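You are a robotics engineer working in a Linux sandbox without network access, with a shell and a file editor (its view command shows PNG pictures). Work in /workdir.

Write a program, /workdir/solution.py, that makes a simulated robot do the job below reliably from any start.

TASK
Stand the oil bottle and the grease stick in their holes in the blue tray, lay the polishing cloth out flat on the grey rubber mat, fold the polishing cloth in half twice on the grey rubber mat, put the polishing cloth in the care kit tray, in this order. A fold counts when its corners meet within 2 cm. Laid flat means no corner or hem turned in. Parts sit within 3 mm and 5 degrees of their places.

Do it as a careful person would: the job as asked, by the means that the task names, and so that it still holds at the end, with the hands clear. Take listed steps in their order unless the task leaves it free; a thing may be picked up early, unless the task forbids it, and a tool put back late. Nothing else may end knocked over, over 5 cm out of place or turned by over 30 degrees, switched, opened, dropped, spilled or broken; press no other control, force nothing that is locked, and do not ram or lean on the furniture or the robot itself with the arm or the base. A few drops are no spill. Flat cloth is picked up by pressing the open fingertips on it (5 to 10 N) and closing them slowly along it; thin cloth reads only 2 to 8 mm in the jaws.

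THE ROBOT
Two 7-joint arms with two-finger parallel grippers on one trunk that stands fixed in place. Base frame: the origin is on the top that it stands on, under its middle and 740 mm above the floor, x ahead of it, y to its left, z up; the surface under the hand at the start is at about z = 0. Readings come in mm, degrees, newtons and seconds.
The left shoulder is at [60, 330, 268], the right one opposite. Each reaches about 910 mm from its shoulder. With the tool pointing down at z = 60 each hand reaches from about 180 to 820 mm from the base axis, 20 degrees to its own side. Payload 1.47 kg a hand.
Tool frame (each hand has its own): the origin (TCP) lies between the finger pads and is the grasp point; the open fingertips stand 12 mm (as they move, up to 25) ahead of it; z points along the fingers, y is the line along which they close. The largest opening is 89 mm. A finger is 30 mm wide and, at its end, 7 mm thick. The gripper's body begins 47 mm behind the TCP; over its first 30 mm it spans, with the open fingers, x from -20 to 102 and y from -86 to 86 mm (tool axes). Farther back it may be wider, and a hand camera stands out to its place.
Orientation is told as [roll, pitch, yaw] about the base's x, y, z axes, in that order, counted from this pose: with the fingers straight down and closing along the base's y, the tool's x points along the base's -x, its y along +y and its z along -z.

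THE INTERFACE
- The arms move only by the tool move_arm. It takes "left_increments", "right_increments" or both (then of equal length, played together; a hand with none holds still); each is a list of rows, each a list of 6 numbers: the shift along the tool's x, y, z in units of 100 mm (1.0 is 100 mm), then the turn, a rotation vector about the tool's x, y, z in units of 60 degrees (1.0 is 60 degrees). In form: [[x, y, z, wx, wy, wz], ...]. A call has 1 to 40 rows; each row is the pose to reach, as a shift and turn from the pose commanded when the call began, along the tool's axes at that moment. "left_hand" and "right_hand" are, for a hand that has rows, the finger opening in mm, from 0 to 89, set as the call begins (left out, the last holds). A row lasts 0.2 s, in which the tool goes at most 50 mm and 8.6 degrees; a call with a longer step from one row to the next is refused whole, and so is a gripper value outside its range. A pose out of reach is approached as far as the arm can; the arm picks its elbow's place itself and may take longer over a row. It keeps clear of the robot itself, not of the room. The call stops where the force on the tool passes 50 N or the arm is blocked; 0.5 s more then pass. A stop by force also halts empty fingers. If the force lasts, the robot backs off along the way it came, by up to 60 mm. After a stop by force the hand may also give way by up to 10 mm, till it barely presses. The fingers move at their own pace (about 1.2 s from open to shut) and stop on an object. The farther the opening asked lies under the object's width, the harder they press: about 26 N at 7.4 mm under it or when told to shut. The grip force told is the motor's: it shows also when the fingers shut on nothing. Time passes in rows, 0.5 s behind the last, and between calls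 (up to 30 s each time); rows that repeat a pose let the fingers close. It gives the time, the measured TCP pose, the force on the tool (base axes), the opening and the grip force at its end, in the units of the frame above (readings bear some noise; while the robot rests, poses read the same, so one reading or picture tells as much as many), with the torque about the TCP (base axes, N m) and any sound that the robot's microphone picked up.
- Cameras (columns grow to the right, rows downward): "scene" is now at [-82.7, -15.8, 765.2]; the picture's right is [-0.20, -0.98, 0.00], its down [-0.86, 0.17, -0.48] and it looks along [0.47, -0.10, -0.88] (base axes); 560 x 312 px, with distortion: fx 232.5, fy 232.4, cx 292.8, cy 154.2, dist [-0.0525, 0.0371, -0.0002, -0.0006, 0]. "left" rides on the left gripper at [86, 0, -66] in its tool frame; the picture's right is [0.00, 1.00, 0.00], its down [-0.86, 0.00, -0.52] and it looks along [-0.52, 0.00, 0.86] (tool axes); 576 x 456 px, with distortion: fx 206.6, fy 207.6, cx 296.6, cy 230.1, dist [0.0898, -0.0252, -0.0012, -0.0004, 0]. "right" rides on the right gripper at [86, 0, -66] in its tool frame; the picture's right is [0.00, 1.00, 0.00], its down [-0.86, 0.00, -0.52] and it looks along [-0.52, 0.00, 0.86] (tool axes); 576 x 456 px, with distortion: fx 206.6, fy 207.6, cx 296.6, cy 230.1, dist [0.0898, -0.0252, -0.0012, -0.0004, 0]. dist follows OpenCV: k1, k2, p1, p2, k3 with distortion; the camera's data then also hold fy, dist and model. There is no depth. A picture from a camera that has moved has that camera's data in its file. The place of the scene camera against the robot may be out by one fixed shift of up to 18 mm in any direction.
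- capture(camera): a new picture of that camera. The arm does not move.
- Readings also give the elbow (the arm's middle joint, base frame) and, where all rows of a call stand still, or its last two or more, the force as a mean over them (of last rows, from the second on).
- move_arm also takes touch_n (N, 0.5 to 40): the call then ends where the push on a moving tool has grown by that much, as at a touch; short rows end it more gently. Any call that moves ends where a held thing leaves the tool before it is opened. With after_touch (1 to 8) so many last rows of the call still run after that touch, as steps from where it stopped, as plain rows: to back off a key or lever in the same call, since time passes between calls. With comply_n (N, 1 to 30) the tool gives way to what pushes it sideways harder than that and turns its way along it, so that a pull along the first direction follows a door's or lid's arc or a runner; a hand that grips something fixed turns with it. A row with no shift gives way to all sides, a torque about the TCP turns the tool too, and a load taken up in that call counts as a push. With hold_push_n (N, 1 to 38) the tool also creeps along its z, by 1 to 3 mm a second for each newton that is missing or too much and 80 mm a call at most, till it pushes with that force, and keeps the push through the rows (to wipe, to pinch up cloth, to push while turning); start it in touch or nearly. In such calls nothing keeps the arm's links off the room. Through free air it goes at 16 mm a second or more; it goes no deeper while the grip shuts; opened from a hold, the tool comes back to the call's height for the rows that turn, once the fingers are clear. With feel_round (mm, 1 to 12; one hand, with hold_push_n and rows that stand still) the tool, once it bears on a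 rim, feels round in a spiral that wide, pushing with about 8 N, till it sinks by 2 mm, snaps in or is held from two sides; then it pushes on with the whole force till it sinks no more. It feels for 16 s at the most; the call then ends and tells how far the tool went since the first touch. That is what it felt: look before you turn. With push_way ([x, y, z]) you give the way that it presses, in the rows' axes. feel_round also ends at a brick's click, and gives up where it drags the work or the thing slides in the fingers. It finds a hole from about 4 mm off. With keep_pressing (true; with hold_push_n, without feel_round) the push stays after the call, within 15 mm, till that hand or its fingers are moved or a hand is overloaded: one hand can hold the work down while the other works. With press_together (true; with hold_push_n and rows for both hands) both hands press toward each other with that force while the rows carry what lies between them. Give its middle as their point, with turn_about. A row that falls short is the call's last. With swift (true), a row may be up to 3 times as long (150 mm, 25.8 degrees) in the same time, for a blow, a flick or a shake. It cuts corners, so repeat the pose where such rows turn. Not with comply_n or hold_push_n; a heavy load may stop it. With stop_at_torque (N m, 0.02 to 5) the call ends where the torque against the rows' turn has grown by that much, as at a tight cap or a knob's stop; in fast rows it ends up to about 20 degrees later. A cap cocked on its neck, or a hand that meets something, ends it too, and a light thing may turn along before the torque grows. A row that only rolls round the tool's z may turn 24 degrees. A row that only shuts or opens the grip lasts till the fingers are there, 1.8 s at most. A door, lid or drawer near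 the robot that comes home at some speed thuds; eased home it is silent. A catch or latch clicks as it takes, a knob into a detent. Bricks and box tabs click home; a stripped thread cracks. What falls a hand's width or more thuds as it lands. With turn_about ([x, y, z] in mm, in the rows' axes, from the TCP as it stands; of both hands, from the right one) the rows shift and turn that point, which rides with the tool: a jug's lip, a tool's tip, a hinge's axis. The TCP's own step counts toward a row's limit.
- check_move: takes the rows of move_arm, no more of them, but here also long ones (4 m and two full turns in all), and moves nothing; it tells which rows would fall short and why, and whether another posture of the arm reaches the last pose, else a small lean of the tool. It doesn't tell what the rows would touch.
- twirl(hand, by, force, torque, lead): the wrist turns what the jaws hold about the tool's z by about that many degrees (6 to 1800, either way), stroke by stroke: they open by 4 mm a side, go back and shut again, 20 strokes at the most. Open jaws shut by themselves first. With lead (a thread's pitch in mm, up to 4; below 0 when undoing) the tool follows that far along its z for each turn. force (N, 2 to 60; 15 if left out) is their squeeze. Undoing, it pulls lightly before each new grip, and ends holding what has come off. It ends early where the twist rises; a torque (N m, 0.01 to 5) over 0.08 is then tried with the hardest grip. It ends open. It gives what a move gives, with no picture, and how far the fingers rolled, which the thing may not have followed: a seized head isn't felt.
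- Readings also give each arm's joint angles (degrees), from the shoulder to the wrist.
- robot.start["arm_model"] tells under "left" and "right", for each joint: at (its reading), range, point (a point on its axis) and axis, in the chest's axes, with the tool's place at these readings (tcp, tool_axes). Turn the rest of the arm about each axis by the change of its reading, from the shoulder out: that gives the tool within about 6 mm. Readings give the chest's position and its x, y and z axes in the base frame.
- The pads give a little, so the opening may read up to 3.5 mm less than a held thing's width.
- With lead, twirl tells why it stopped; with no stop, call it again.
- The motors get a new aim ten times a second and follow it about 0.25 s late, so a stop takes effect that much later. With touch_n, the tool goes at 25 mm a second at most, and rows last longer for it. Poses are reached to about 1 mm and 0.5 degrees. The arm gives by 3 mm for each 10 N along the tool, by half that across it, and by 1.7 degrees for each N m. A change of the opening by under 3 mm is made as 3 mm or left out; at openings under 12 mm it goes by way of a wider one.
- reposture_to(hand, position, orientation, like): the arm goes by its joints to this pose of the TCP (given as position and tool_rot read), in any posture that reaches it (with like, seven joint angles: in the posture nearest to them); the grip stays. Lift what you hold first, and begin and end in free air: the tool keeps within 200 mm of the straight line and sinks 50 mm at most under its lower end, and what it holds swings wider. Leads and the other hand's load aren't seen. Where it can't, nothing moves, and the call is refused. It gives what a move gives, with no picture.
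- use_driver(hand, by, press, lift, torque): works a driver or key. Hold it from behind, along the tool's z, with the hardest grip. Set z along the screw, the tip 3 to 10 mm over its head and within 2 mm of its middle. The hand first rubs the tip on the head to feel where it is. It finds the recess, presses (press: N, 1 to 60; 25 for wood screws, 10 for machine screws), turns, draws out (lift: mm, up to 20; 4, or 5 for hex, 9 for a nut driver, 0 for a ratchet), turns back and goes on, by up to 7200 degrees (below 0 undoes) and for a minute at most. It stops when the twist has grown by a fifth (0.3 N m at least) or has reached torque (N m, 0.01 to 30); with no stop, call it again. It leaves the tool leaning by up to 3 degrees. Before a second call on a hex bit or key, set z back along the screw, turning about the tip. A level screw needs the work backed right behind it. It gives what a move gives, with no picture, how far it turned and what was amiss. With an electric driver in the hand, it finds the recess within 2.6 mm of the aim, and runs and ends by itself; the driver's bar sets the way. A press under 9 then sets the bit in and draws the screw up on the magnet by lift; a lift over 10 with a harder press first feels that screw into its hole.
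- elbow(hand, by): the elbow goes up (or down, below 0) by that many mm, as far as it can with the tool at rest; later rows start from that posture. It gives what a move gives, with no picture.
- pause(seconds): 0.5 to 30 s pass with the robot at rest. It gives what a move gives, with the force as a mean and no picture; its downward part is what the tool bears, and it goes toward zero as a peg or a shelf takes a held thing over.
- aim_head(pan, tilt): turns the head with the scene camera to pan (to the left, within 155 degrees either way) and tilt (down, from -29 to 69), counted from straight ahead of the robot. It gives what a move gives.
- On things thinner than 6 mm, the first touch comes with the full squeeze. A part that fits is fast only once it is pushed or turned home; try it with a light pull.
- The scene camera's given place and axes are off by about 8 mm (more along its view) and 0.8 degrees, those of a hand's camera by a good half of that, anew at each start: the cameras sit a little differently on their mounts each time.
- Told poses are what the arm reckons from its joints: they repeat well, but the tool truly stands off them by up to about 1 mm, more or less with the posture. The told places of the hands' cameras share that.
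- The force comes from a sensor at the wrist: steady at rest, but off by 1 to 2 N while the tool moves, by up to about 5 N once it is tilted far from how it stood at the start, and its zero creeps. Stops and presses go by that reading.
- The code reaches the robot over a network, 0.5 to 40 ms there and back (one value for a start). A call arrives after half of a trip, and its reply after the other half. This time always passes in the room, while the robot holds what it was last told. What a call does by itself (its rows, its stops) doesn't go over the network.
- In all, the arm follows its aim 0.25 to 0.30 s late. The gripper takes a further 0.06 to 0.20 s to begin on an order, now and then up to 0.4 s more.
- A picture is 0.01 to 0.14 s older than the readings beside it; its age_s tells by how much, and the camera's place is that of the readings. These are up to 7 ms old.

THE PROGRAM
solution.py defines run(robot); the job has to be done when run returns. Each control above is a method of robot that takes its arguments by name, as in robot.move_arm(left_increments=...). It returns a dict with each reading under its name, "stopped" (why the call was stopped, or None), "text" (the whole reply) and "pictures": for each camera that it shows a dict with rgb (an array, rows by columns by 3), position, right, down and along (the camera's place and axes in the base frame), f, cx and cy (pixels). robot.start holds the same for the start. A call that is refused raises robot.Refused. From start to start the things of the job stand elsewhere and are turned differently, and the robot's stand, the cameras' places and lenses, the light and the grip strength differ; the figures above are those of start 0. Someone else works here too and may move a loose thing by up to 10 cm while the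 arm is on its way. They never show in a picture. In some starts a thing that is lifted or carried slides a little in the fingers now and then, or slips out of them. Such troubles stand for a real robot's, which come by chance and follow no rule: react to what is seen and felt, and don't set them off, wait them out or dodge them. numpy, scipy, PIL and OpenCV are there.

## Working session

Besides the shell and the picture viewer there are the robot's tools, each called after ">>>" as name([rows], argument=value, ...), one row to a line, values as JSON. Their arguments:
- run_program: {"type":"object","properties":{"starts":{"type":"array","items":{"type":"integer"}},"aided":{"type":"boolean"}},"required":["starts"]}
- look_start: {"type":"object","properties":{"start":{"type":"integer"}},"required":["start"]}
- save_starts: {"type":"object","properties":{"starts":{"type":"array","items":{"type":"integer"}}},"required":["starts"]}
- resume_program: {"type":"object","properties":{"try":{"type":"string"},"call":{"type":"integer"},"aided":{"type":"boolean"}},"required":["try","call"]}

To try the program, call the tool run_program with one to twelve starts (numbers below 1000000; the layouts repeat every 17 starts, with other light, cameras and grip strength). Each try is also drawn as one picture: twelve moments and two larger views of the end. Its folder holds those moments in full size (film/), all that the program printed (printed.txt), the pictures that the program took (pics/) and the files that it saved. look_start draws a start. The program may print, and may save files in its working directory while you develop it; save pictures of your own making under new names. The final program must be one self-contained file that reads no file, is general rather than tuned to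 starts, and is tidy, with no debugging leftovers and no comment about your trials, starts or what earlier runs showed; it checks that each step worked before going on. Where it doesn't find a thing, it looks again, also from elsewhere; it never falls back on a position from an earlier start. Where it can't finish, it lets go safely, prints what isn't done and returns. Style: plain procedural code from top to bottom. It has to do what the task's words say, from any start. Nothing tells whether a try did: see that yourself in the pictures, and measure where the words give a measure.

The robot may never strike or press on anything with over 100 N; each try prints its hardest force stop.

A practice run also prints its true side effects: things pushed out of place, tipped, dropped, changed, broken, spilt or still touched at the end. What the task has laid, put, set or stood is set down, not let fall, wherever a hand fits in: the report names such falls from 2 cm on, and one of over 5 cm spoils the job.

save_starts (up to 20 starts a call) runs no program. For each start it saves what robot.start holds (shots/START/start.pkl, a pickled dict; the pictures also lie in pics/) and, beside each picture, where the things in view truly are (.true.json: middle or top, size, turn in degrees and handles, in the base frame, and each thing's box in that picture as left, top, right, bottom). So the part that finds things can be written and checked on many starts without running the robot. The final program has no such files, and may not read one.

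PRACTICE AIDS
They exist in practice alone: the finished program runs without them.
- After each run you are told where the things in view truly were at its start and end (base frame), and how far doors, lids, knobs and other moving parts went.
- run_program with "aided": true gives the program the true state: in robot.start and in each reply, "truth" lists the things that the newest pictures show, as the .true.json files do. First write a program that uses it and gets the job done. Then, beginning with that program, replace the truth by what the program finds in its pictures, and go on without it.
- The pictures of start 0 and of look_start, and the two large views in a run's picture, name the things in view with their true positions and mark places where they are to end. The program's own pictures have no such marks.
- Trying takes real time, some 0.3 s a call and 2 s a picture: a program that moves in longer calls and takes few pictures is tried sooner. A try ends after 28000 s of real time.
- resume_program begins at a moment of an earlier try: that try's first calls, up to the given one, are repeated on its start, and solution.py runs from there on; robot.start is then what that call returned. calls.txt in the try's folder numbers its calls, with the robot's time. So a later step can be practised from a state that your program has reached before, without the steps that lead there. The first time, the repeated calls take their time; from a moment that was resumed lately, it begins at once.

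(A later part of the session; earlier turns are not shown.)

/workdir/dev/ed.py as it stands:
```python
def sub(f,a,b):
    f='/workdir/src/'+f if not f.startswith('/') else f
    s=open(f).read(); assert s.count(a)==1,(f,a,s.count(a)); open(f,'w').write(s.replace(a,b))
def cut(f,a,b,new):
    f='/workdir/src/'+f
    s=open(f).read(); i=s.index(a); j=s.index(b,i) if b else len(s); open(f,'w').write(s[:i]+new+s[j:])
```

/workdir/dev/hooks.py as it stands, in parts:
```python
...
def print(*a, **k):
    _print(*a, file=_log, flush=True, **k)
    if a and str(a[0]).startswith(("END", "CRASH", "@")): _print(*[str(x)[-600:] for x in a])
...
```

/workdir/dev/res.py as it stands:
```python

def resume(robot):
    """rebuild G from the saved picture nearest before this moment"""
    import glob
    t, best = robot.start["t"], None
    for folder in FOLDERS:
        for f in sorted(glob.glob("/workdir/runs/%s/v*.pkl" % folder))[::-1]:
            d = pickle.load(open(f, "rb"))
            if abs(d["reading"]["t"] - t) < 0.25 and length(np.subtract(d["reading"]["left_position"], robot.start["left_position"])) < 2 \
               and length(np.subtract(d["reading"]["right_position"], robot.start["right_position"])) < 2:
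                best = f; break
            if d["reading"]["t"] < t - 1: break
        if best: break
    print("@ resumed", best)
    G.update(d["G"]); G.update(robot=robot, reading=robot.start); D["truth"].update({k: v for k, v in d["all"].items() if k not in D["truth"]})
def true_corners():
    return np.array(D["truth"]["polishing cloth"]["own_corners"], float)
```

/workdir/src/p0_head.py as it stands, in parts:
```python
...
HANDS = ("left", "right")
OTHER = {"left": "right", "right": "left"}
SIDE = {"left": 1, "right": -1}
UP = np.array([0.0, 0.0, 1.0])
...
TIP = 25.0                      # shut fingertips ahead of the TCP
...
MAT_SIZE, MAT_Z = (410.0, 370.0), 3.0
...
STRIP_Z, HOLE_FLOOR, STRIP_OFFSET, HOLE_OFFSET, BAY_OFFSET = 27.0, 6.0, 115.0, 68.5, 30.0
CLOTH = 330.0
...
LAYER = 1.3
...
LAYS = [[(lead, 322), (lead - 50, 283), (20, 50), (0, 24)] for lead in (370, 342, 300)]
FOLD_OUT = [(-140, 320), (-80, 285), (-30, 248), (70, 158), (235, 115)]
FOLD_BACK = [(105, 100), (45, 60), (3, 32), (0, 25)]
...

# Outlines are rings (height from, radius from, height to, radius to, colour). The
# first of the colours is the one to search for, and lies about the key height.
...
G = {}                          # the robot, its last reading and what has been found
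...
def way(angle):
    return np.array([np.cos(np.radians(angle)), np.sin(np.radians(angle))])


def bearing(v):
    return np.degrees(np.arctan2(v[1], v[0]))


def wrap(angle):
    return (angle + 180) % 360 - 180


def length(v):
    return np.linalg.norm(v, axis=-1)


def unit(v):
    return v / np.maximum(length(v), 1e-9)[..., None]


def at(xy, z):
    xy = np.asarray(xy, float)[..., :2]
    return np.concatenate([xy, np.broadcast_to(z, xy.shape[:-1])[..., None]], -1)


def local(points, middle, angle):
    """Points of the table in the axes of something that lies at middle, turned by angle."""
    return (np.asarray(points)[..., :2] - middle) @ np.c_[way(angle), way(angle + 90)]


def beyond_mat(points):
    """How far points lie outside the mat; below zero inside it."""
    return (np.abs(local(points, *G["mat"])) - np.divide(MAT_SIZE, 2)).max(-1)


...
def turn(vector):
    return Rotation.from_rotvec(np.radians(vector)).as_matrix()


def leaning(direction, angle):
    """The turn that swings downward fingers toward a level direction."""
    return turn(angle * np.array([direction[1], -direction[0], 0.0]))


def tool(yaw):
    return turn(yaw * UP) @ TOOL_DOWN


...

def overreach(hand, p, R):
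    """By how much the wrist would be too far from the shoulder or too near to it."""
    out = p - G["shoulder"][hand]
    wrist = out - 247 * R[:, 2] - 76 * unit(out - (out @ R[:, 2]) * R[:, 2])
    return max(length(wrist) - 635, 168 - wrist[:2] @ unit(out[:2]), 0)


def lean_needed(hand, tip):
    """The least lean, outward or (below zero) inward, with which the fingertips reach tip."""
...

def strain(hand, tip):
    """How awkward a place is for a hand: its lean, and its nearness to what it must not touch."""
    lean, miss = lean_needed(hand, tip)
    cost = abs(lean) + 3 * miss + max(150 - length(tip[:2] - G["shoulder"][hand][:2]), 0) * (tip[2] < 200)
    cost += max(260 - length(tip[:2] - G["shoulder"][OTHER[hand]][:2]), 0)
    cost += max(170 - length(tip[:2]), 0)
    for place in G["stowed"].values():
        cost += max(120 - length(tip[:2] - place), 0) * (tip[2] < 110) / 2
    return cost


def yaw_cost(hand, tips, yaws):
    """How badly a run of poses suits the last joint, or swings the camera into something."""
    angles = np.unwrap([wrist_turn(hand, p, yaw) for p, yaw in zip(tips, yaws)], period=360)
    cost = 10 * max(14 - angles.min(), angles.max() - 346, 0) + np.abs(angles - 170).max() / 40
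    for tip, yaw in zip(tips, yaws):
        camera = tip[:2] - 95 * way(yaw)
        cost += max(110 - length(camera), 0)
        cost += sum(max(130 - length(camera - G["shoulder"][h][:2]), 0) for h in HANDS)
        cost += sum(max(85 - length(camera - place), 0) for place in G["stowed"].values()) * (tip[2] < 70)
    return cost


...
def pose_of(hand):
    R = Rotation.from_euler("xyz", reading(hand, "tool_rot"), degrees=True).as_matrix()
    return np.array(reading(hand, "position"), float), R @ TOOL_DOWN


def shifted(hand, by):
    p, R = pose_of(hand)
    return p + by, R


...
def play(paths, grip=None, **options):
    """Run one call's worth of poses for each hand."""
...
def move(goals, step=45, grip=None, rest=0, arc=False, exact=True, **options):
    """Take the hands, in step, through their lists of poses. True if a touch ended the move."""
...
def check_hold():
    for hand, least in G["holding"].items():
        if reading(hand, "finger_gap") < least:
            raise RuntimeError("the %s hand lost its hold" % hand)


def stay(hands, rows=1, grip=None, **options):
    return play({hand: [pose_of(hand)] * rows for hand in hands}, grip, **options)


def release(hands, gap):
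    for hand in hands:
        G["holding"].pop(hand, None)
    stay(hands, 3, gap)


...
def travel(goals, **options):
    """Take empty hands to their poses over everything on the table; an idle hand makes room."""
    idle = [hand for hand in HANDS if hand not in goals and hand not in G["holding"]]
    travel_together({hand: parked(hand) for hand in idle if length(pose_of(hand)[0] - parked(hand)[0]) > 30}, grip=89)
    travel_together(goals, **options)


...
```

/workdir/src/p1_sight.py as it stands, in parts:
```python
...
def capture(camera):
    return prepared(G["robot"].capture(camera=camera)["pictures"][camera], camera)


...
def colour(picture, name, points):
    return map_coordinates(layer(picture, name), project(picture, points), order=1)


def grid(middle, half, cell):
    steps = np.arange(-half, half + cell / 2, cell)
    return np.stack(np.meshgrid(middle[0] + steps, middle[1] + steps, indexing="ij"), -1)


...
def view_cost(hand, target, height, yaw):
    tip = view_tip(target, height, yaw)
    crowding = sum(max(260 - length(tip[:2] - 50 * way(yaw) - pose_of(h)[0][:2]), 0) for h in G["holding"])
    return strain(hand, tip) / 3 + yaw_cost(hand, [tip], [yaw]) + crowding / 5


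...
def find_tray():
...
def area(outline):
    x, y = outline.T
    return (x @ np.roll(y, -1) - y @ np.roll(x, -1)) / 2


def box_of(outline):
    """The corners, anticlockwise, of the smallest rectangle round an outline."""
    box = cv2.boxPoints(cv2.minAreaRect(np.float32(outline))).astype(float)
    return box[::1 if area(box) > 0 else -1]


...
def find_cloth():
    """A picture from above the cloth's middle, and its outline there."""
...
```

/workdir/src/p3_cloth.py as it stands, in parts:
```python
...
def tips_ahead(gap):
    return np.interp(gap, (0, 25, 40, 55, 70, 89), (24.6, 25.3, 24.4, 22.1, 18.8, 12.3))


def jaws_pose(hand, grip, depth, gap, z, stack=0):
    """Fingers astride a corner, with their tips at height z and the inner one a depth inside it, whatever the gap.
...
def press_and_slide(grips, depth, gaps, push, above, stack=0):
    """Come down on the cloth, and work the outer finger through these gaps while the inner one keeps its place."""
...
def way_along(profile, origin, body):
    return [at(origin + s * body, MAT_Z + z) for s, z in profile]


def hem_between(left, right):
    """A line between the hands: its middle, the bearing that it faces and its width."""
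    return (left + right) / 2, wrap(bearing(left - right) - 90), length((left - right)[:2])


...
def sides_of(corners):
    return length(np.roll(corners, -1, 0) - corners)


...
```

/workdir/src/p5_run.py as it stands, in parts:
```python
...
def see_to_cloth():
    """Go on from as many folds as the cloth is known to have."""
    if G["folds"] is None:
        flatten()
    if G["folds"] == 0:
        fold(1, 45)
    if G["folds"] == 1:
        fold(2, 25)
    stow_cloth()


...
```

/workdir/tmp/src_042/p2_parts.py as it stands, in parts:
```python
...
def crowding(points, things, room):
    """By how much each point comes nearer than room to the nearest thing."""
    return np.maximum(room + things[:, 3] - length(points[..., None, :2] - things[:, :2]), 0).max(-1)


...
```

View /workdir/tmp/a.png

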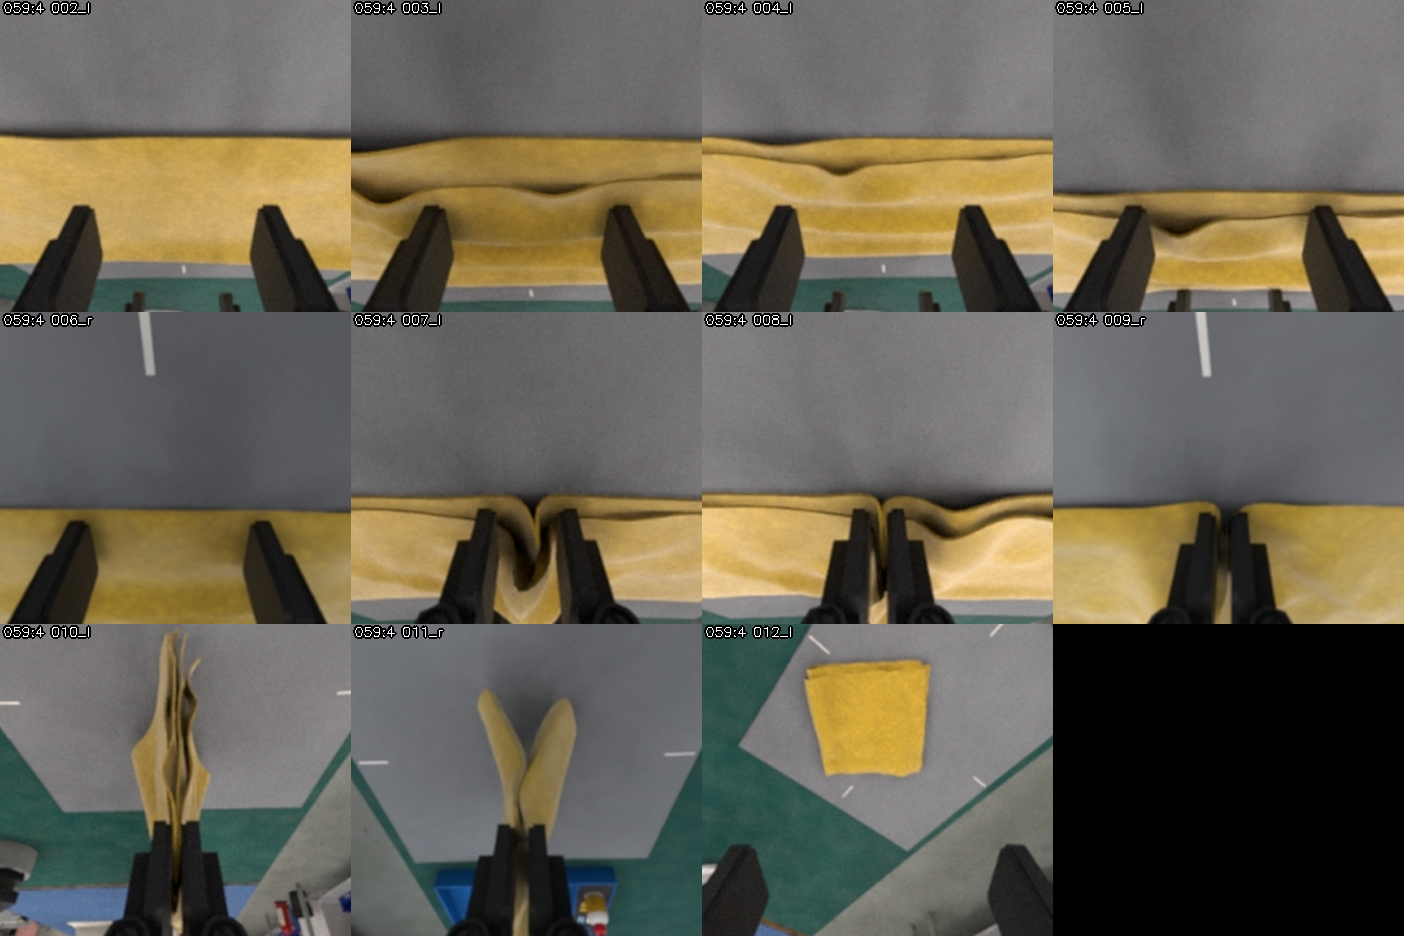

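```bash
cd /workdir
mkdir -p old; cp src/p4_fold.py old/p4_zlay.py; cp src/p3_cloth.py old/p3_v1.py; cp src/p0_head.py old/p0_v1.py
cat > src/p4_fold.py <<'E'


# ---------------------------------------------------------------- lifting the cloth by a fold line
# The fingers pinch up a ridge at each end of the line. Both halves then hang from it and are trailed down together.

def ridge_pose(grip, gap, z):
    """Fingers astride a fold line, with the outer edges of their tips at its end. A pitch lifts the inner edges."""
    end, inward, pitch, flip = grip
    tilt = leaning(inward, pitch)
    R = tilt @ tool(bearing(inward) + flip)
    return at(end, z + 30 * max(-way(pitch)[1], 0)) + 15 * tilt @ at(inward, 0) - tips_ahead(gap) * R[:, 2], R


def ridge_height(hand, grip, gap):
    return MAT_Z + pose_of(hand)[0][2] - ridge_pose(grip, gap, MAT_Z)[0][2]


def stations_of(middle, turned, end, body, roll, profile):
    """The places and turns of a held fold line's middle, from the pinch to the end of the lay."""
    places = way_along(profile, end, body)
    top = at(middle, places[0][2])
    stations = [(at(middle, MAT_Z), np.eye(3)), (top, np.eye(3))]
    stations += [(top + share * (places[0] - top), turn(share * turned * UP)) for share in (0.33, 0.67)]
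    return stations + [(place, leaning(body, roll) @ turn(turned * UP)) for place in places]


def course_of(pose, stations):
    return [(place + T @ (pose[0] - stations[0][0]), T @ pose[1]) for place, T in stations]


def course_cost(hand, course):
    """How far poses are out of reach, or too near the last joint's ends or what the hand must not touch."""
    tips = [p + TIP * R[:, 2] for p, R in course]
    yaws = [bearing(-R[:, 0]) for _, R in course]
    return 3 * max(overreach(hand, *pose, 20) for pose in course) + max(crowding(hand, tip) for tip in tips) + yaw_cost(hand, tips, yaws)


def arms_crowding(poses):
    """By how much one hand's wrist comes too near the other arm, seen from above."""
    wrists = {hand: (p - 247 * R[:, 2])[:2] for hand, (p, R) in poses.items()}
    arms = {hand: np.linspace(G["shoulder"][hand][:2], wrists[hand], 12) for hand in HANDS}
    return max(190 - min(length(arms[hand] - wrists[OTHER[hand]]).min() for hand in HANDS), 0)


def ridge_grips(ends, pitches, flips, stations=None):
    """The cost and the grips of the best way to pinch a fold line's ends and take it through these stations."""
    grips, courses, total = {}, {}, 0
    for hand, end in ends.items():
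        options = []
        for pitch, flip in itertools.product(pitches, flips):
            grip = (end, unit(ends[OTHER[hand]] - end), pitch, flip)
            pose = ridge_pose(grip, 0, MAT_Z)
            course = course_of(pose, stations) if stations else [pose]
            options.append((course_cost(hand, course) + abs(pitch) + flip / 10, grip, course))
        cost, grips[hand], courses[hand] = min(options, key=lambda option: option[0])
        total += cost
    return total + max(arms_crowding(dict(zip(courses, poses))) for poses in zip(*courses.values())), grips


def plan_fold(lines, layers):
    """The best grips on one of these fold lines, and the stations of a lay that leaves the cloth well on the mat."""
    pitches, flips, rolls = RIDGES[layers]
    choices = [dict(zip(HANDS, ends)) for line in lines for ends in (line, line[::-1])]
    choices = sorted(choices, key=lambda ends: ridge_grips(ends, pitches, flips)[0])[:len(lines)]
    plans = []
    for facing, side, middle in itertools.product(range(-90, 91, 15), (1, -1), grid(G["mat"][0], 60, 60).reshape(-1, 2)):
        body, across = side * way(facing), way(facing + 90)
        margin = -beyond_mat([middle + (a * body + b * across * 2 / layers) * CLOTH / 4 for a in (-1, 1) for b in (-1, 1)]).max()
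        cost = 2 * max(25 - margin, 0) + length(middle - G["mat"][0]) / 20
        if layers == 1:
            cost += min(ridge_grips({hand: middle + a * SIDE[hand] * CLOTH / 4 * body for hand in HANDS}, *RIDGES[2][:2])[0] for a in (-1, 1))
        for ends, roll in itertools.product(choices * int(margin > 4 and cost < 150), rolls):
            centre, facing_now, _ = hem_between(*ends.values())
            stations = stations_of(centre, wrap(facing - facing_now), middle - (CLOTH / 4 - 25) * body, body, roll, FOLD_LAY)
            awkward, grips = ridge_grips(ends, pitches, flips, stations)
            plans.append((cost + awkward + abs(wrap(facing - facing_now)) / 10 - roll / 2, grips, stations, middle, body))
    return min(plans, key=lambda plan: plan[0])[1:]


def hover_over(grips, gap):
    """Bring the hands over their grips from outside, so that they cannot meet on the way."""
    travel({hand: ridge_pose((grip[0] - 40 * grip[1], *grip[1:]), gap, 110) for hand, grip in grips.items()}, grip=gap, exact=False)
    move({hand: [ridge_pose(grip, gap, 42)] for hand, grip in grips.items()}, rest=1)


def hem_ahead(hand, grip, gap):
    """How far inward from a grip the cloth begins, on the worse of the two fingers' sides."""
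    end, inward = grip[:2]
    steps = np.arange(-30, 30, 0.25)
    asides = np.outer((-1, 1), (gap / 2 - 7, gap / 2 + 14))[..., None, None] * way(bearing(inward) + 90)
    yellow = colour(capture(hand), "yellow", at(end + steps[:, None] * inward + asides, MAT_Z + LAYER)) > 0.5
    if yellow[..., 0].any() or not yellow.any(-1).all():
        raise RuntimeError("the cloth is no longer where it was")
    return steps[yellow.argmax(-1)].mean(1).max()


def slid(grip, by, pitch=None):
    end, inward, own_pitch, flip = grip
    return end + by * inward, inward, own_pitch if pitch is None else pitch, flip


def press_down(grips, gap):
    move({hand: [ridge_pose(grip, gap, z) for z in (22, 9)] for hand, grip in grips.items()}, step=15)
    stay(grips, 5, hold_push_n=6)


def shift_pressed(grips, goals, gaps, shares):
    """While the fingers press on the cloth, take them from one set of grips and one gap to another."""
    rows = {}
    for hand, grip in grips.items():
        z, by = ridge_height(hand, grip, gaps[0]), (goals[hand][0] - grip[0]) @ grip[1]
        rows[hand] = [ridge_pose(slid(grip, share * by, grip[2] + share * (goals[hand][2] - grip[2])),
                                 gaps[0] + share * (gaps[1] - gaps[0]), z) for share in shares]
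    play(rows, gaps[1] if gaps[1] != gaps[0] else None, hold_push_n=6)
    return goals


def bare_lower_hem(grips, hand, gap):
    """Draw the upper hem back with flat fingertips, and rock them over onto the hem below.

    Fingers that close on the upper layer alone only drag it over the lower one.
    """
    pitch = grips[hand][2]
    grips = {**grips, hand: slid(grips[hand], hem_ahead(hand, grips[hand], gap) - 12, 0)}
    press_down(grips, gap)
    grips = shift_pressed(grips, {**grips, hand: slid(grips[hand], 15)}, (gap, gap), (0.3, 0.6, 1, 1))
    more = hem_ahead(hand, grips[hand], gap) + 4
    if more > 14:
        raise RuntimeError("the hems do not lie together")
    grips = shift_pressed(grips, {**grips, hand: slid(grips[hand], more)}, (gap, gap), (0.5, 1))
    return shift_pressed(grips, {**grips, hand: slid(grips[hand], 0, pitch)}, (gap, gap), (0.3, 0.6, 1, 1, 1))


def lay_down(poses, stations):
    """Take what the hands hold through a lay's stations, let it go and draw the fingers out."""
    courses = {hand: course_of(pose, stations) for hand, pose in poses.items()}
    move({hand: course[1:5] for hand, course in courses.items()}, step=30, rest=2)
    move({hand: course[5:] for hand, course in courses.items()}, step=25, rest=1)
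    release(poses, 36)
    move({hand: [shifted(hand, -50 * pose_of(hand)[1][:, 2])] for hand in poses})


def lying_as(size):
    """The box round the cloth, and its outline. It has to lie on the mat as a rectangle of this size."""
    _, outline = find_cloth()
    box = box_of(outline)
    wrong = np.sort(sides_of(box)) - np.repeat(size, 2)
    print("@ lying", np.round(wrong), area(outline) / area(box))
    if np.abs(wrong).max() > 18 or area(outline) < 0.88 * area(box):
        G["folds"] = None
        raise RuntimeError("the cloth does not lie as it should")
    return box, outline


def edge_middle(box, outline, direction):
    """The middle of the cloth's side that faces a direction, and the way inward from it."""
    middles = (box + np.roll(box, -1, 0)) / 2
    middle = middles[np.argmax(middles @ direction)]
    inward = unit(box.mean(0) - middle)
    depth, aside = local(outline, middle, bearing(inward)).T
    return middle + np.median(depth[(np.abs(aside) < 35) & (depth < 50)]) * inward, inward


def fold(layers):
    """Fold the cloth in half, from one layer or from two."""
    box, outline = lying_as((CLOTH / layers, CLOTH))
    directions = [unit(box[1] - box[0]), unit(box[2] - box[1])] if layers == 1 else [G["body"]]
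    lines = [[edge_middle(box, outline, a * direction)[0] for a in (1, -1)] for direction in directions]
    grips, stations, middle, body = plan_fold(lines, layers)
    hover_over(grips, RIDGE_GAPS[0])
    if layers == 1:
        grips = {hand: slid(grip, hem_ahead(hand, grip, RIDGE_GAPS[0]) + 7) for hand, grip in grips.items()}
        press_down(grips, RIDGE_GAPS[0])
    else:
        loose = max(HANDS, key=lambda hand: grips[hand][0] @ G["body"])
        grips = bare_lower_hem({**grips, OTHER[loose]: slid(grips[OTHER[loose]], 2)}, loose, RIDGE_GAPS[0])
    G["folds"] = None
    for gaps in itertools.pairwise(RIDGE_GAPS):
        shift_pressed(grips, grips, gaps, (0.5, 1))
    G["holding"].update(dict.fromkeys(HANDS, 1.0))
    check_hold()
    lay_down({hand: ridge_pose(grip, 0, MAT_Z) for hand, grip in grips.items()}, stations)
    G["cloth"], G["body"], G["folds"] = middle, body, layers


# ---------------------------------------------------------------- putting the cloth in the tray

def stow_cloth():
    """Take the folded cloth by the middle of its last fold, and trail it into the bay."""
    find_tray()
    edge, inward = edge_middle(*lying_as((CLOTH / 2, CLOTH / 2)), -G["body"])
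    middle, angle = G["tray"]
    bay = middle + BAY_OFFSET * way(angle)
    plans = []
    for facing, flip, roll in itertools.product(angle + np.arange(0, 360, 90), (90, 270), (0, 10, 20, 30)):
        grip = (edge, inward, bearing(inward) + flip)
        pose = jaws_pose("left", grip, 30, 0, MAT_Z + 4 * LAYER)
        stations = stations_of(edge + 28 * inward, wrap(facing - bearing(inward)), bay - 62 * way(facing), way(facing), roll, BAY_LAY)
        plans.append((course_cost("left", course_of(pose, stations)) + abs(wrap(facing - bearing(inward))) / 10 - roll / 3, grip, pose, stations))
    _, grip, pose, stations = min(plans, key=lambda plan: plan[0])
    travel({"left": jaws_pose("left", grip, 30, 46, 70)}, grip=46, rest=1, exact=False)
    G["folds"] = None
    press_and_slide({"left": grip}, 30, (46, 32, 18, 0), 6, 6 + 4 * LAYER, 4 * LAYER)
    G["holding"]["left"] = 1.0
    check_hold()
    lay_down({"left": pose}, stations)
    G["cloth"] = bay
E
python3 - <<'E'
exec(open('dev/ed.py').read())
f='src/p0_head.py'
cut(f,'FOLD_OUT = ','# Outlines are rings','''FOLD_LAY = [(185, 170), (160, 130), (25, 45), (0, 24)]
BAY_LAY = [(145, 195), (140, 135), (20, 48), (0, 28)]

# The pinch at a fold line: the fingers' gaps and, by the layers, the pitches, half turns and rolls to choose from.
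RIDGE_GAPS = (62, 50, 38, 25, 12, 0)
RIDGES = {1: ((0, -14, 14), (0, 180), (0,)), 2: ((14,), (0,), (0, 25, 45))}

''')
sub(f,'''def overreach(hand, p, R):
    """By how much the wrist would be too far from the shoulder or too near to it."""''','''def overreach(hand, p, R, margin=0):
    """By how much the wrist would be too far from the shoulder or too near to it."""''')
sub(f,'max(length(wrist) - 635, 168 - wrist[:2] @ unit(out[:2]), 0)','max(max(length(wrist) - 635, 168 - wrist[:2] @ unit(out[:2])) + margin, 0)')
cut(f,'def strain(hand, tip):','def yaw_cost','''def crowding(hand, tip):
    """How near a place is to what a hand must not touch."""
    cost = max(150 - length(tip[:2] - G["shoulder"][hand][:2]), 0) * (tip[2] < 200)
    cost += max(260 - length(tip[:2] - G["shoulder"][OTHER[hand]][:2]), 0)
    cost += max(170 - length(tip[:2]), 0)
    for place in G["stowed"].values():
        cost += max(120 - length(tip[:2] - place), 0) * (tip[2] < 110) / 2
    return cost


def strain(hand, tip):
    """How awkward a place is for a hand."""
    lean, miss = lean_needed(hand, tip)
    return abs(lean) + 3 * miss + crowding(hand, tip)


''')
f='src/p1_sight.py'
sub(f,'    crowding = sum(max(260','    hindrance = sum(max(260')
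sub(f,'+ crowding / 5','+ hindrance / 5')
f='src/p5_run.py'
sub(f,'fold(1, 45)','fold(1)'); sub(f,'fold(2, 25)','fold(2)')
E
cat dev/ed.py dev/trace.py dev/load.py
cat > tmp/t6.py <<'E'
exec(open('/workdir/dev/load.py').read())
import time
d=pickle.load(open('/workdir/runs/051_start4/v032_l_look_at_cloth-find_cloth-flatt.pkl','rb')); G.update(d['G'])
for mat,st in ((((491,4),45),G['stowed']),(((421,4),45),{}),(((295,200),90),{})):
    G['mat']=(np.array(mat[0],float),mat[1]); G['stowed']=st
    c,a=G['mat']; T=time.time()
    lines=[[c+165*way(a+k),c-165*way(a+k)] for k in (0,90)]
    grips,stations,middle,body=plan_fold(lines,1)
    print(mat,'t%.1f'%(time.time()-T),{h:(g[0].round(),g[2],g[3]) for h,g in grips.items()},middle,round(bearing(body)),[round(course_cost(h,course_of(ridge_pose(g,0,3),stations))) for h,g in grips.items()]); T=time.time()
    grips,stations,middle,body=plan_fold([[middle+82*body,middle-82*body]],2)
    print('    t%.1f'%(time.time()-T),{h:(g[0].round(),g[2],g[3]) for h,g in grips.items()},middle,round(bearing(body)),'roll',round(np.degrees(np.arccos(stations[-1][1][2,2]))),[round(course_cost(h,course_of(ridge_pose(g,0,3),stations))) for h,g in grips.items()])
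E
python3 tmp/t6.py
```

```text
def sub(f,a,b):
    f='/workdir/src/'+f if not f.startswith('/') else f
    s=open(f).read(); assert s.count(a)==1,(f,a,s.count(a)); open(f,'w').write(s.replace(a,b))
def cut(f,a,b,new):
    f='/workdir/src/'+f
    s=open(f).read(); i=s.index(a); j=s.index(b,i) if b else len(s); open(f,'w').write(s[:i]+new+s[j:])

open_trace = "find_mat find_tray held_offset find_part relay_part insert_part stow_part tip_near lower_corner smooth pinch pinch_edge drag_out trail_out plan_relay lay_flat shake_out stretch plan_fold fold folded_corners flatten stow_cloth iron".split()
import pickle, json, glob, time, sys, os
for _f in sorted(glob.glob('/workdir/src/p[0-9]*.py')): exec(open(_f).read())
np.set_printoptions(precision=2, suppress=True, linewidth=200)
def fresh():
    G.update(mount={c: np.zeros(6) for c in ("left","right","scene")}, gain={c: np.ones(3) for c in ("left","right","scene")},
      shoulder={"left": np.array([60,330,268.]), "right": np.array([60,-330,268.])}, stowed={}, holding={})
fresh()
def shot(i):
    s=pickle.load(open('/workdir/shots/%d/start.pkl'%i,'rb'))
    t={}
    for c in ('left','right','scene'):
        for x in json.load(open('/workdir/shots/%d/pics/000_%s.true.json'%(i,c)))['things'][::-1]: t[x['name']]=x
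    return s,tTraceback (most recent call last):
  File "<stdin>", line 3, in <module>
  File "<string>", line 6, in cut
FileNotFoundError: [Errno 2] No such file or directory: '/workdir/src/src/p0_head.py'
Traceback (most recent call last):
  File "/workdir/tmp/t6.py", line 8, in <module>
    grips,stations,middle,body=plan_fold(lines,1)
                               ~~~~~~~~~^^^^^^^^^
  File "<string>", line 62, in plan_fold
NameError: name 'RIDGES' is not defined
```

```bash
cd /workdir; ls; ls src dev tmp | head -150; wc -l src/*; cat dev/ed.py; cat dev/build.sh
```

```text
__pycache__
dev
old
pics
runs
shots
solution.py
src
start0
tmp
dev:
an1.py
an2.py
base0.py
build.sh
crop.py
e1.py
e10.py
e11.py
e12.py
e13.py
e14.py
e15.py
e16.py
e17.py
e18.py
e19.py
e2.py
e20.py
e21.py
e22.py
e3.py
e4.py
e5.py
e6.py
e7.py
e8.py
e9.py
ed.py
hooks.py
klib.py
load.py
m1.py
m2.py
m3.py
m4.py
mlib.py
mock.py
mont.py
res.py
trace.py
tv.py
tv2.py
vis0.py
x1.py
x2.py
x3.py
x4.py
y1.py
y2.py
y3.py
ylib.py
z1.py
z2.py
z3.py
z4.py

src:
p0_head.py
p1_sight.py
p2_parts.py
p3_cloth.py
p4_fold.py
p5_run.py

tmp:
a.png
b.png
m0.png
m1.png
rel.py
src_042
t1.py
t10.py
t11.py
t2.py
t3.py
t4.py
t5.py
t6.py
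t7.py
t8.py
t9.py
  336 src/p0_head.py
  466 src/p1_sight.py
  190 src/p2_parts.py
  355 src/p3_cloth.py
  207 src/p4_fold.py
   43 src/p5_run.py
 1597 total
def sub(f,a,b):
    f='/workdir/src/'+f if not f.startswith('/') else f
    s=open(f).read(); assert s.count(a)==1,(f,a,s.count(a)); open(f,'w').write(s.replace(a,b))
def cut(f,a,b,new):
    f='/workdir/src/'+f
    s=open(f).read(); i=s.index(a); j=s.index(b,i) if b else len(s); open(f,'w').write(s[:i]+new+s[j:])
#!/bin/bash
# build.sh [extra.py]  -> dev solution with hooks
cd /workdir
cat src/p[0-9]*.py dev/trace.py dev/res.py $(for f in "$@"; do echo dev/$f; done) dev/hooks.py > solution.py
python3 -m py_compile solution.py && wc -l solution.py
```

```bash
cd /workdir; cat src/p0_head.py
```

```text
"""Stow the oil bottle and the grease stick, then flatten, fold and stow the polishing cloth.

Lengths are in mm and angles in degrees, in the robot's base frame. A step that
finds it has not worked raises RuntimeError; its caller lets go, looks again and
starts over from what it sees.
"""
import itertools

import cv2
import numpy as np
from scipy.ndimage import gaussian_filter1d, map_coordinates, maximum_filter1d
from scipy.optimize import least_squares, minimize
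from scipy.spatial.transform import Rotation

HANDS = ("left", "right")
OTHER = {"left": "right", "right": "left"}
SIDE = {"left": 1, "right": -1}
UP = np.array([0.0, 0.0, 1.0])
TOOL_DOWN = np.diag([-1.0, 1.0, -1.0])
TIP = 25.0                      # shut fingertips ahead of the TCP
CLEAR = 150.0                   # TCP height that clears everything on the table
HOVER = 82.0                    # how far above its grasp a hand clears a part
LOW, OVER_TRAY = 14.0, 46.0     # a carried part's foot above the table, and above the tray
GRIPPER = np.array([(x, y, z) for x in (-15, 15) for half, z in ((35, 22), (45, -10), (70, -47)) for y in (-half, half)]
                   + [(x, y, -47) for x in (45, 75, 102) for y in (-30, 0, 30)])

MAT_SIZE, MAT_Z = (410.0, 370.0), 3.0
TRAY_SIZE, TRAY_Z, TRAY_FLOOR = (234.0, 294.0), 30.0, 4.0
STRIP_Z, HOLE_FLOOR, STRIP_OFFSET, HOLE_OFFSET, BAY_OFFSET = 27.0, 6.0, 115.0, 68.5, 30.0
CLOTH = 330.0

# A pinch, by the layers that it takes: how far inside the corner the inner finger lands, and the push in N.
PINCHES = {1: (42, 7), 2: (45, 10), 4: (48, 12)}
LAYER = 1.3

# Ways of the fingertips, as distance toward the cloth's body and height above the mat.
# They end a little above it, where a pinched corner has room to spring open.
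DRAG = [(430, 440), (380, 330), (30, 50), (0, 30)]
TRAIL = [(310, 310), (280, 270), (20, 42), (0, 26)]
LAYS = [[(lead, 322), (lead - 50, 283), (20, 50), (0, 24)] for lead in (370, 342, 300)]
FOLD_OUT = [(-140, 320), (-80, 285), (-30, 248), (70, 158), (235, 115)]
FOLD_BACK = [(105, 100), (45, 60), (3, 32), (0, 25)]
INTO_BAY = [(100, 320), (100, 270), (110, 215), (70, 175), (-10, 95), (-55, 50), (-68, 29)]

# Outlines are rings (height from, radius from, height to, radius to, colour). The
# first of the colours is the one to search for, and lies about the key height.
PARTS = {
    "oil bottle": {
        "width": 32, "height": 94, "hole": 17.4, "colours": ("red", "yellow", "white"), "key height": 75,
        "outline": [(0, 15.8, 26.5, 15.8, "white"), (26.5, 15.8, 52, 15.8, "yellow"), (52, 15.8, 57, 15, "white"),
                    (57, 15, 65.5, 9, "white"), (65.5, 8.5, 76.7, 8.5, "red"), (76.7, 3.4, 94, 1.6, "red")]},
    "grease stick": {
        "width": 22, "height": 64, "hole": 12.2, "colours": ("sky", "black"), "key height": 24,
        "outline": [(1.5, 10, 52.4, 10.3, "sky"), (52.4, 10.6, 64, 10.6, "black")]},
}

G = {}                          # the robot, its last reading and what has been found


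# ---------------------------------------------------------------- geometry

def way(angle):
    return np.array([np.cos(np.radians(angle)), np.sin(np.radians(angle))])


def bearing(v):
    return np.degrees(np.arctan2(v[1], v[0]))


def wrap(angle):
    return (angle + 180) % 360 - 180


def length(v):
    return np.linalg.norm(v, axis=-1)


def unit(v):
    return v / np.maximum(length(v), 1e-9)[..., None]


def at(xy, z):
    xy = np.asarray(xy, float)[..., :2]
    return np.concatenate([xy, np.broadcast_to(z, xy.shape[:-1])[..., None]], -1)


def local(points, middle, angle):
    """Points of the table in the axes of something that lies at middle, turned by angle."""
    return (np.asarray(points)[..., :2] - middle) @ np.c_[way(angle), way(angle + 90)]


def beyond_mat(points):
    """How far points lie outside the mat; below zero inside it."""
    return (np.abs(local(points, *G["mat"])) - np.divide(MAT_SIZE, 2)).max(-1)


def beyond_tray(points):
    return (np.abs(local(points, *G["tray"])) - np.divide(TRAY_SIZE[::-1], 2)).max(-1)


def turn(vector):
    return Rotation.from_rotvec(np.radians(vector)).as_matrix()


def leaning(direction, angle):
    """The turn that swings downward fingers toward a level direction."""
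    return turn(angle * np.array([direction[1], -direction[0], 0.0]))


def tool(yaw):
    return turn(yaw * UP) @ TOOL_DOWN


# ---------------------------------------------------------------- reach

def azimuth(hand, p):
    return bearing(p[:2] - G["shoulder"][hand][:2])


def wrist_turn(hand, p, yaw):
    """Where the last joint stands in its travel, 0 to 360; it cannot pass those ends."""
    return SIDE[hand] * (yaw - azimuth(hand, p)) % 360


def overreach(hand, p, R):
    """By how much the wrist would be too far from the shoulder or too near to it."""
    out = p - G["shoulder"][hand]
    wrist = out - 247 * R[:, 2] - 76 * unit(out - (out @ R[:, 2]) * R[:, 2])
    return max(length(wrist) - 635, 168 - wrist[:2] @ unit(out[:2]), 0)


def lean_needed(hand, tip):
    """The least lean, outward or (below zero) inward, with which the fingertips reach tip."""
    out = tip - G["shoulder"][hand]
    angles = np.array(sorted(np.arange(-46, 47, 2.0), key=abs))
    s, c = np.sin(np.radians(angles)), np.cos(np.radians(angles))
    radius = length(out[:2]) - (247 + TIP) * s - 76 * c
    height = out[2] + (247 + TIP) * c - 76 * s
    miss = np.maximum(np.maximum(np.hypot(radius, height) - 638, 168 - radius), 0)
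    return angles[np.argmin(miss)], miss.min()


def tip_pose(hand, tip, yaw):
    """The pose with the fingertips at tip, upright where the arm allows."""
    R = leaning(way(azimuth(hand, tip)), lean_needed(hand, tip)[0]) @ tool(yaw)
    return tip - TIP * R[:, 2], R


def strain(hand, tip):
    """How awkward a place is for a hand: its lean, and its nearness to what it must not touch."""
    lean, miss = lean_needed(hand, tip)
    cost = abs(lean) + 3 * miss + max(150 - length(tip[:2] - G["shoulder"][hand][:2]), 0) * (tip[2] < 200)
    cost += max(260 - length(tip[:2] - G["shoulder"][OTHER[hand]][:2]), 0)
    cost += max(170 - length(tip[:2]), 0)
    for place in G["stowed"].values():
        cost += max(120 - length(tip[:2] - place), 0) * (tip[2] < 110) / 2
    return cost


def yaw_cost(hand, tips, yaws):
    """How badly a run of poses suits the last joint, or swings the camera into something."""
    angles = np.unwrap([wrist_turn(hand, p, yaw) for p, yaw in zip(tips, yaws)], period=360)
    cost = 10 * max(14 - angles.min(), angles.max() - 346, 0) + np.abs(angles - 170).max() / 40
    for tip, yaw in zip(tips, yaws):
        camera = tip[:2] - 95 * way(yaw)
        cost += max(110 - length(camera), 0)
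        cost += sum(max(130 - length(camera - G["shoulder"][h][:2]), 0) for h in HANDS)
        cost += sum(max(85 - length(camera - place), 0) for place in G["stowed"].values()) * (tip[2] < 70)
    return cost


def best_yaw(hand, tips, yaws):
    """The fingers look alike after half a turn: give the first yaw in its better version."""
    return yaws[0] + min((0, 180), key=lambda k: yaw_cost(hand, tips, np.add(yaws, k)))


# ---------------------------------------------------------------- motion

def reading(hand, name):
    return G["reading"][hand + "_" + name]


def pose_of(hand):
    R = Rotation.from_euler("xyz", reading(hand, "tool_rot"), degrees=True).as_matrix()
    return np.array(reading(hand, "position"), float), R @ TOOL_DOWN


def shifted(hand, by):
    p, R = pose_of(hand)
    return p + by, R


def yaw_and_lean(hand, p, R):
    axis = np.cross(-UP, R[:, 2])
    lean = unit(axis) * np.degrees(np.arctan2(length(axis), -R[2, 2]))
    turned = wrist_turn(hand, p, bearing(-(turn(lean).T @ R)[:, 0]))
    if np.allclose(p, pose_of(hand)[0]) and np.allclose(R, pose_of(hand)[1]):
        joint = reading(hand, "joint angles")[6] + 180
        turned = joint + wrap(turned - joint)
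    return azimuth(hand, p) + SIDE[hand] * turned, lean


def between(hand, start, end, count, arc):
    """Poses from start to end, straight or in an arc about the shoulder, within the last joint's travel."""
    (p0, _), (p1, _) = start, end
    (yaw0, lean0), (yaw1, lean1) = yaw_and_lean(hand, *start), yaw_and_lean(hand, *end)
    centre = G["shoulder"][hand][:2]
    poses = []
    for t in np.arange(1, count + 1) / count:
        p = p0 + t * (p1 - p0)
        if arc:
            radius = (1 - t) * length(p0[:2] - centre) + t * length(p1[:2] - centre)
            p = at(centre + radius * way((1 - t) * azimuth(hand, p0) + t * azimuth(hand, p1)), p[2])
        poses.append((p, turn(lean0 + t * (lean1 - lean0)) @ tool(yaw0 + t * (yaw1 - yaw0))))
    return poses


def increment(start, end):
    (p0, R0), (p1, R1) = start, end
    return np.r_[R0.T @ (p1 - p0) / 100, np.degrees(Rotation.from_matrix(R0.T @ R1).as_rotvec()) / 60]


def rows_needed(hand, start, end, step, arc):
    poses = [start] + between(hand, start, end, 12, arc)
    steps = np.array([increment(a, b) for a, b in zip(poses, poses[1:])])
    return max(1, int(np.ceil(12 * max(100 * length(steps[:, :3]).max() / step, 60 * length(steps[:, 3:]).max() / 8))))


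def play(paths, grip=None, **options):
    """Run one call's worth of poses for each hand."""
    for hand, poses in paths.items():
        options[hand + "_increments"] = [increment(pose_of(hand), pose).tolist() for pose in poses]
        if grip is not None:
            options[hand + "_hand"] = float(grip)
    try:
        G["reading"] = G["robot"].move_arm(**options)
    except G["robot"].Refused as refusal:
        raise RuntimeError("a move was refused: %s" % refusal)
    return G["reading"]["stopped"]


def move(goals, step=45, grip=None, rest=0, arc=False, exact=True, **options):
    """Take the hands, in step, through their lists of poses. True if a touch ended the move."""
    goals = {hand: list(poses) for hand, poses in goals.items()}
    for _ in range(12):
        paths, stage = {hand: [] for hand in goals}, []
        starts = {hand: pose_of(hand) for hand in goals}
        for k, ends in enumerate(zip(*goals.values())):
            ends = dict(zip(goals, ends))
            count = max(rows_needed(hand, starts[hand], ends[hand], step, arc) for hand in goals)
            for hand in goals:
                paths[hand] += between(hand, starts[hand], ends[hand], count, arc)
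            starts = ends
            stage += [k] * count
        paths = {hand: (poses + poses[-1:] * rest)[:40] for hand, poses in paths.items()}
        stopped = play(paths, grip, **options)
        grip, done = None, 40
        if stopped and "left the tool" in stopped:
            # Cloth that settles in the jaws is told in the same words as a loss.
            check_hold()
            done = int(stopped.split("row ")[1].split()[0]) - 1
        elif stopped and "touch_n" in options:
            return True
        elif stopped:
            raise RuntimeError("the arm was stopped: " + stopped)
        elif exact:
            for hand, poses in paths.items():
                miss = increment(pose_of(hand), poses[-1])
                if 100 * length(miss[:3]) > 12 or 60 * length(miss[3:]) > 6:
                    raise RuntimeError("the %s hand fell short of its aim" % hand)
        if done >= len(stage):
            check_hold()
            return False
        goals = {hand: poses[stage[done]:] for hand, poses in goals.items()}
    raise RuntimeError("a move kept being stopped")


def check_hold():
    for hand, least in G["holding"].items():
        if reading(hand, "finger_gap") < least:
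            raise RuntimeError("the %s hand lost its hold" % hand)


def stay(hands, rows=1, grip=None, **options):
    return play({hand: [pose_of(hand)] * rows for hand in hands}, grip, **options)


def release(hands, gap):
    for hand in hands:
        G["holding"].pop(hand, None)
    stay(hands, 3, gap)


def parked(hand):
    """Off to the hand's own side, with its wrist turned much as it is."""
    angle = SIDE[hand] * 25
    turned = np.clip(reading(hand, "joint angles")[6] + 180, 60, 300)
    return at(G["shoulder"][hand][:2] + 380 * way(angle), 300), tool(angle + SIDE[hand] * turned)


def travel(goals, **options):
    """Take empty hands to their poses over everything on the table; an idle hand makes room."""
    idle = [hand for hand in HANDS if hand not in goals and hand not in G["holding"]]
    travel_together({hand: parked(hand) for hand in idle if length(pose_of(hand)[0] - parked(hand)[0]) > 30}, grip=89)
    travel_together(goals, **options)


def travel_together(goals, **options):
    routes = {}
    for hand, (p1, R1) in goals.items():
        p0, R0 = pose_of(hand)
        floor = CLEAR if length(increment((p0, R0), (at(p1, p0[2]), R1))) > 0.7 else 0
        if p0[2] < max(floor, 80) - 10:
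            move({hand: [(at(p0, max(floor, 80)), R0)]})
        routes[hand] = [(at(p1, max(p1[2], floor)), R1), (p1, R1)]
    if routes:
        move(routes, arc=True, **options)


def let_go():
    """Set down whatever is still in the fingers, open them and draw the hands up."""
    holding = [hand for hand in G["holding"] if reading(hand, "finger_gap") >= G["holding"][hand]]
    G["holding"].clear()
    for hand in sorted(HANDS, key=lambda h: h not in holding):
        try:
            p, R = pose_of(hand)
            if hand in holding and p[2] > 60:
                move({hand: [(at(p, min(p[2], 130)), R)]})
                move({hand: [(at(p, 45), R)]}, step=5, touch_n=4)
            if p[2] < CLEAR:
                stay([hand], 3, max(50, reading(hand, "finger_gap")))
                move({hand: [shifted(hand, (CLEAR - pose_of(hand)[0][2]) * UP)]})
        except RuntimeError as trouble:
            print("While letting go:", trouble)
```

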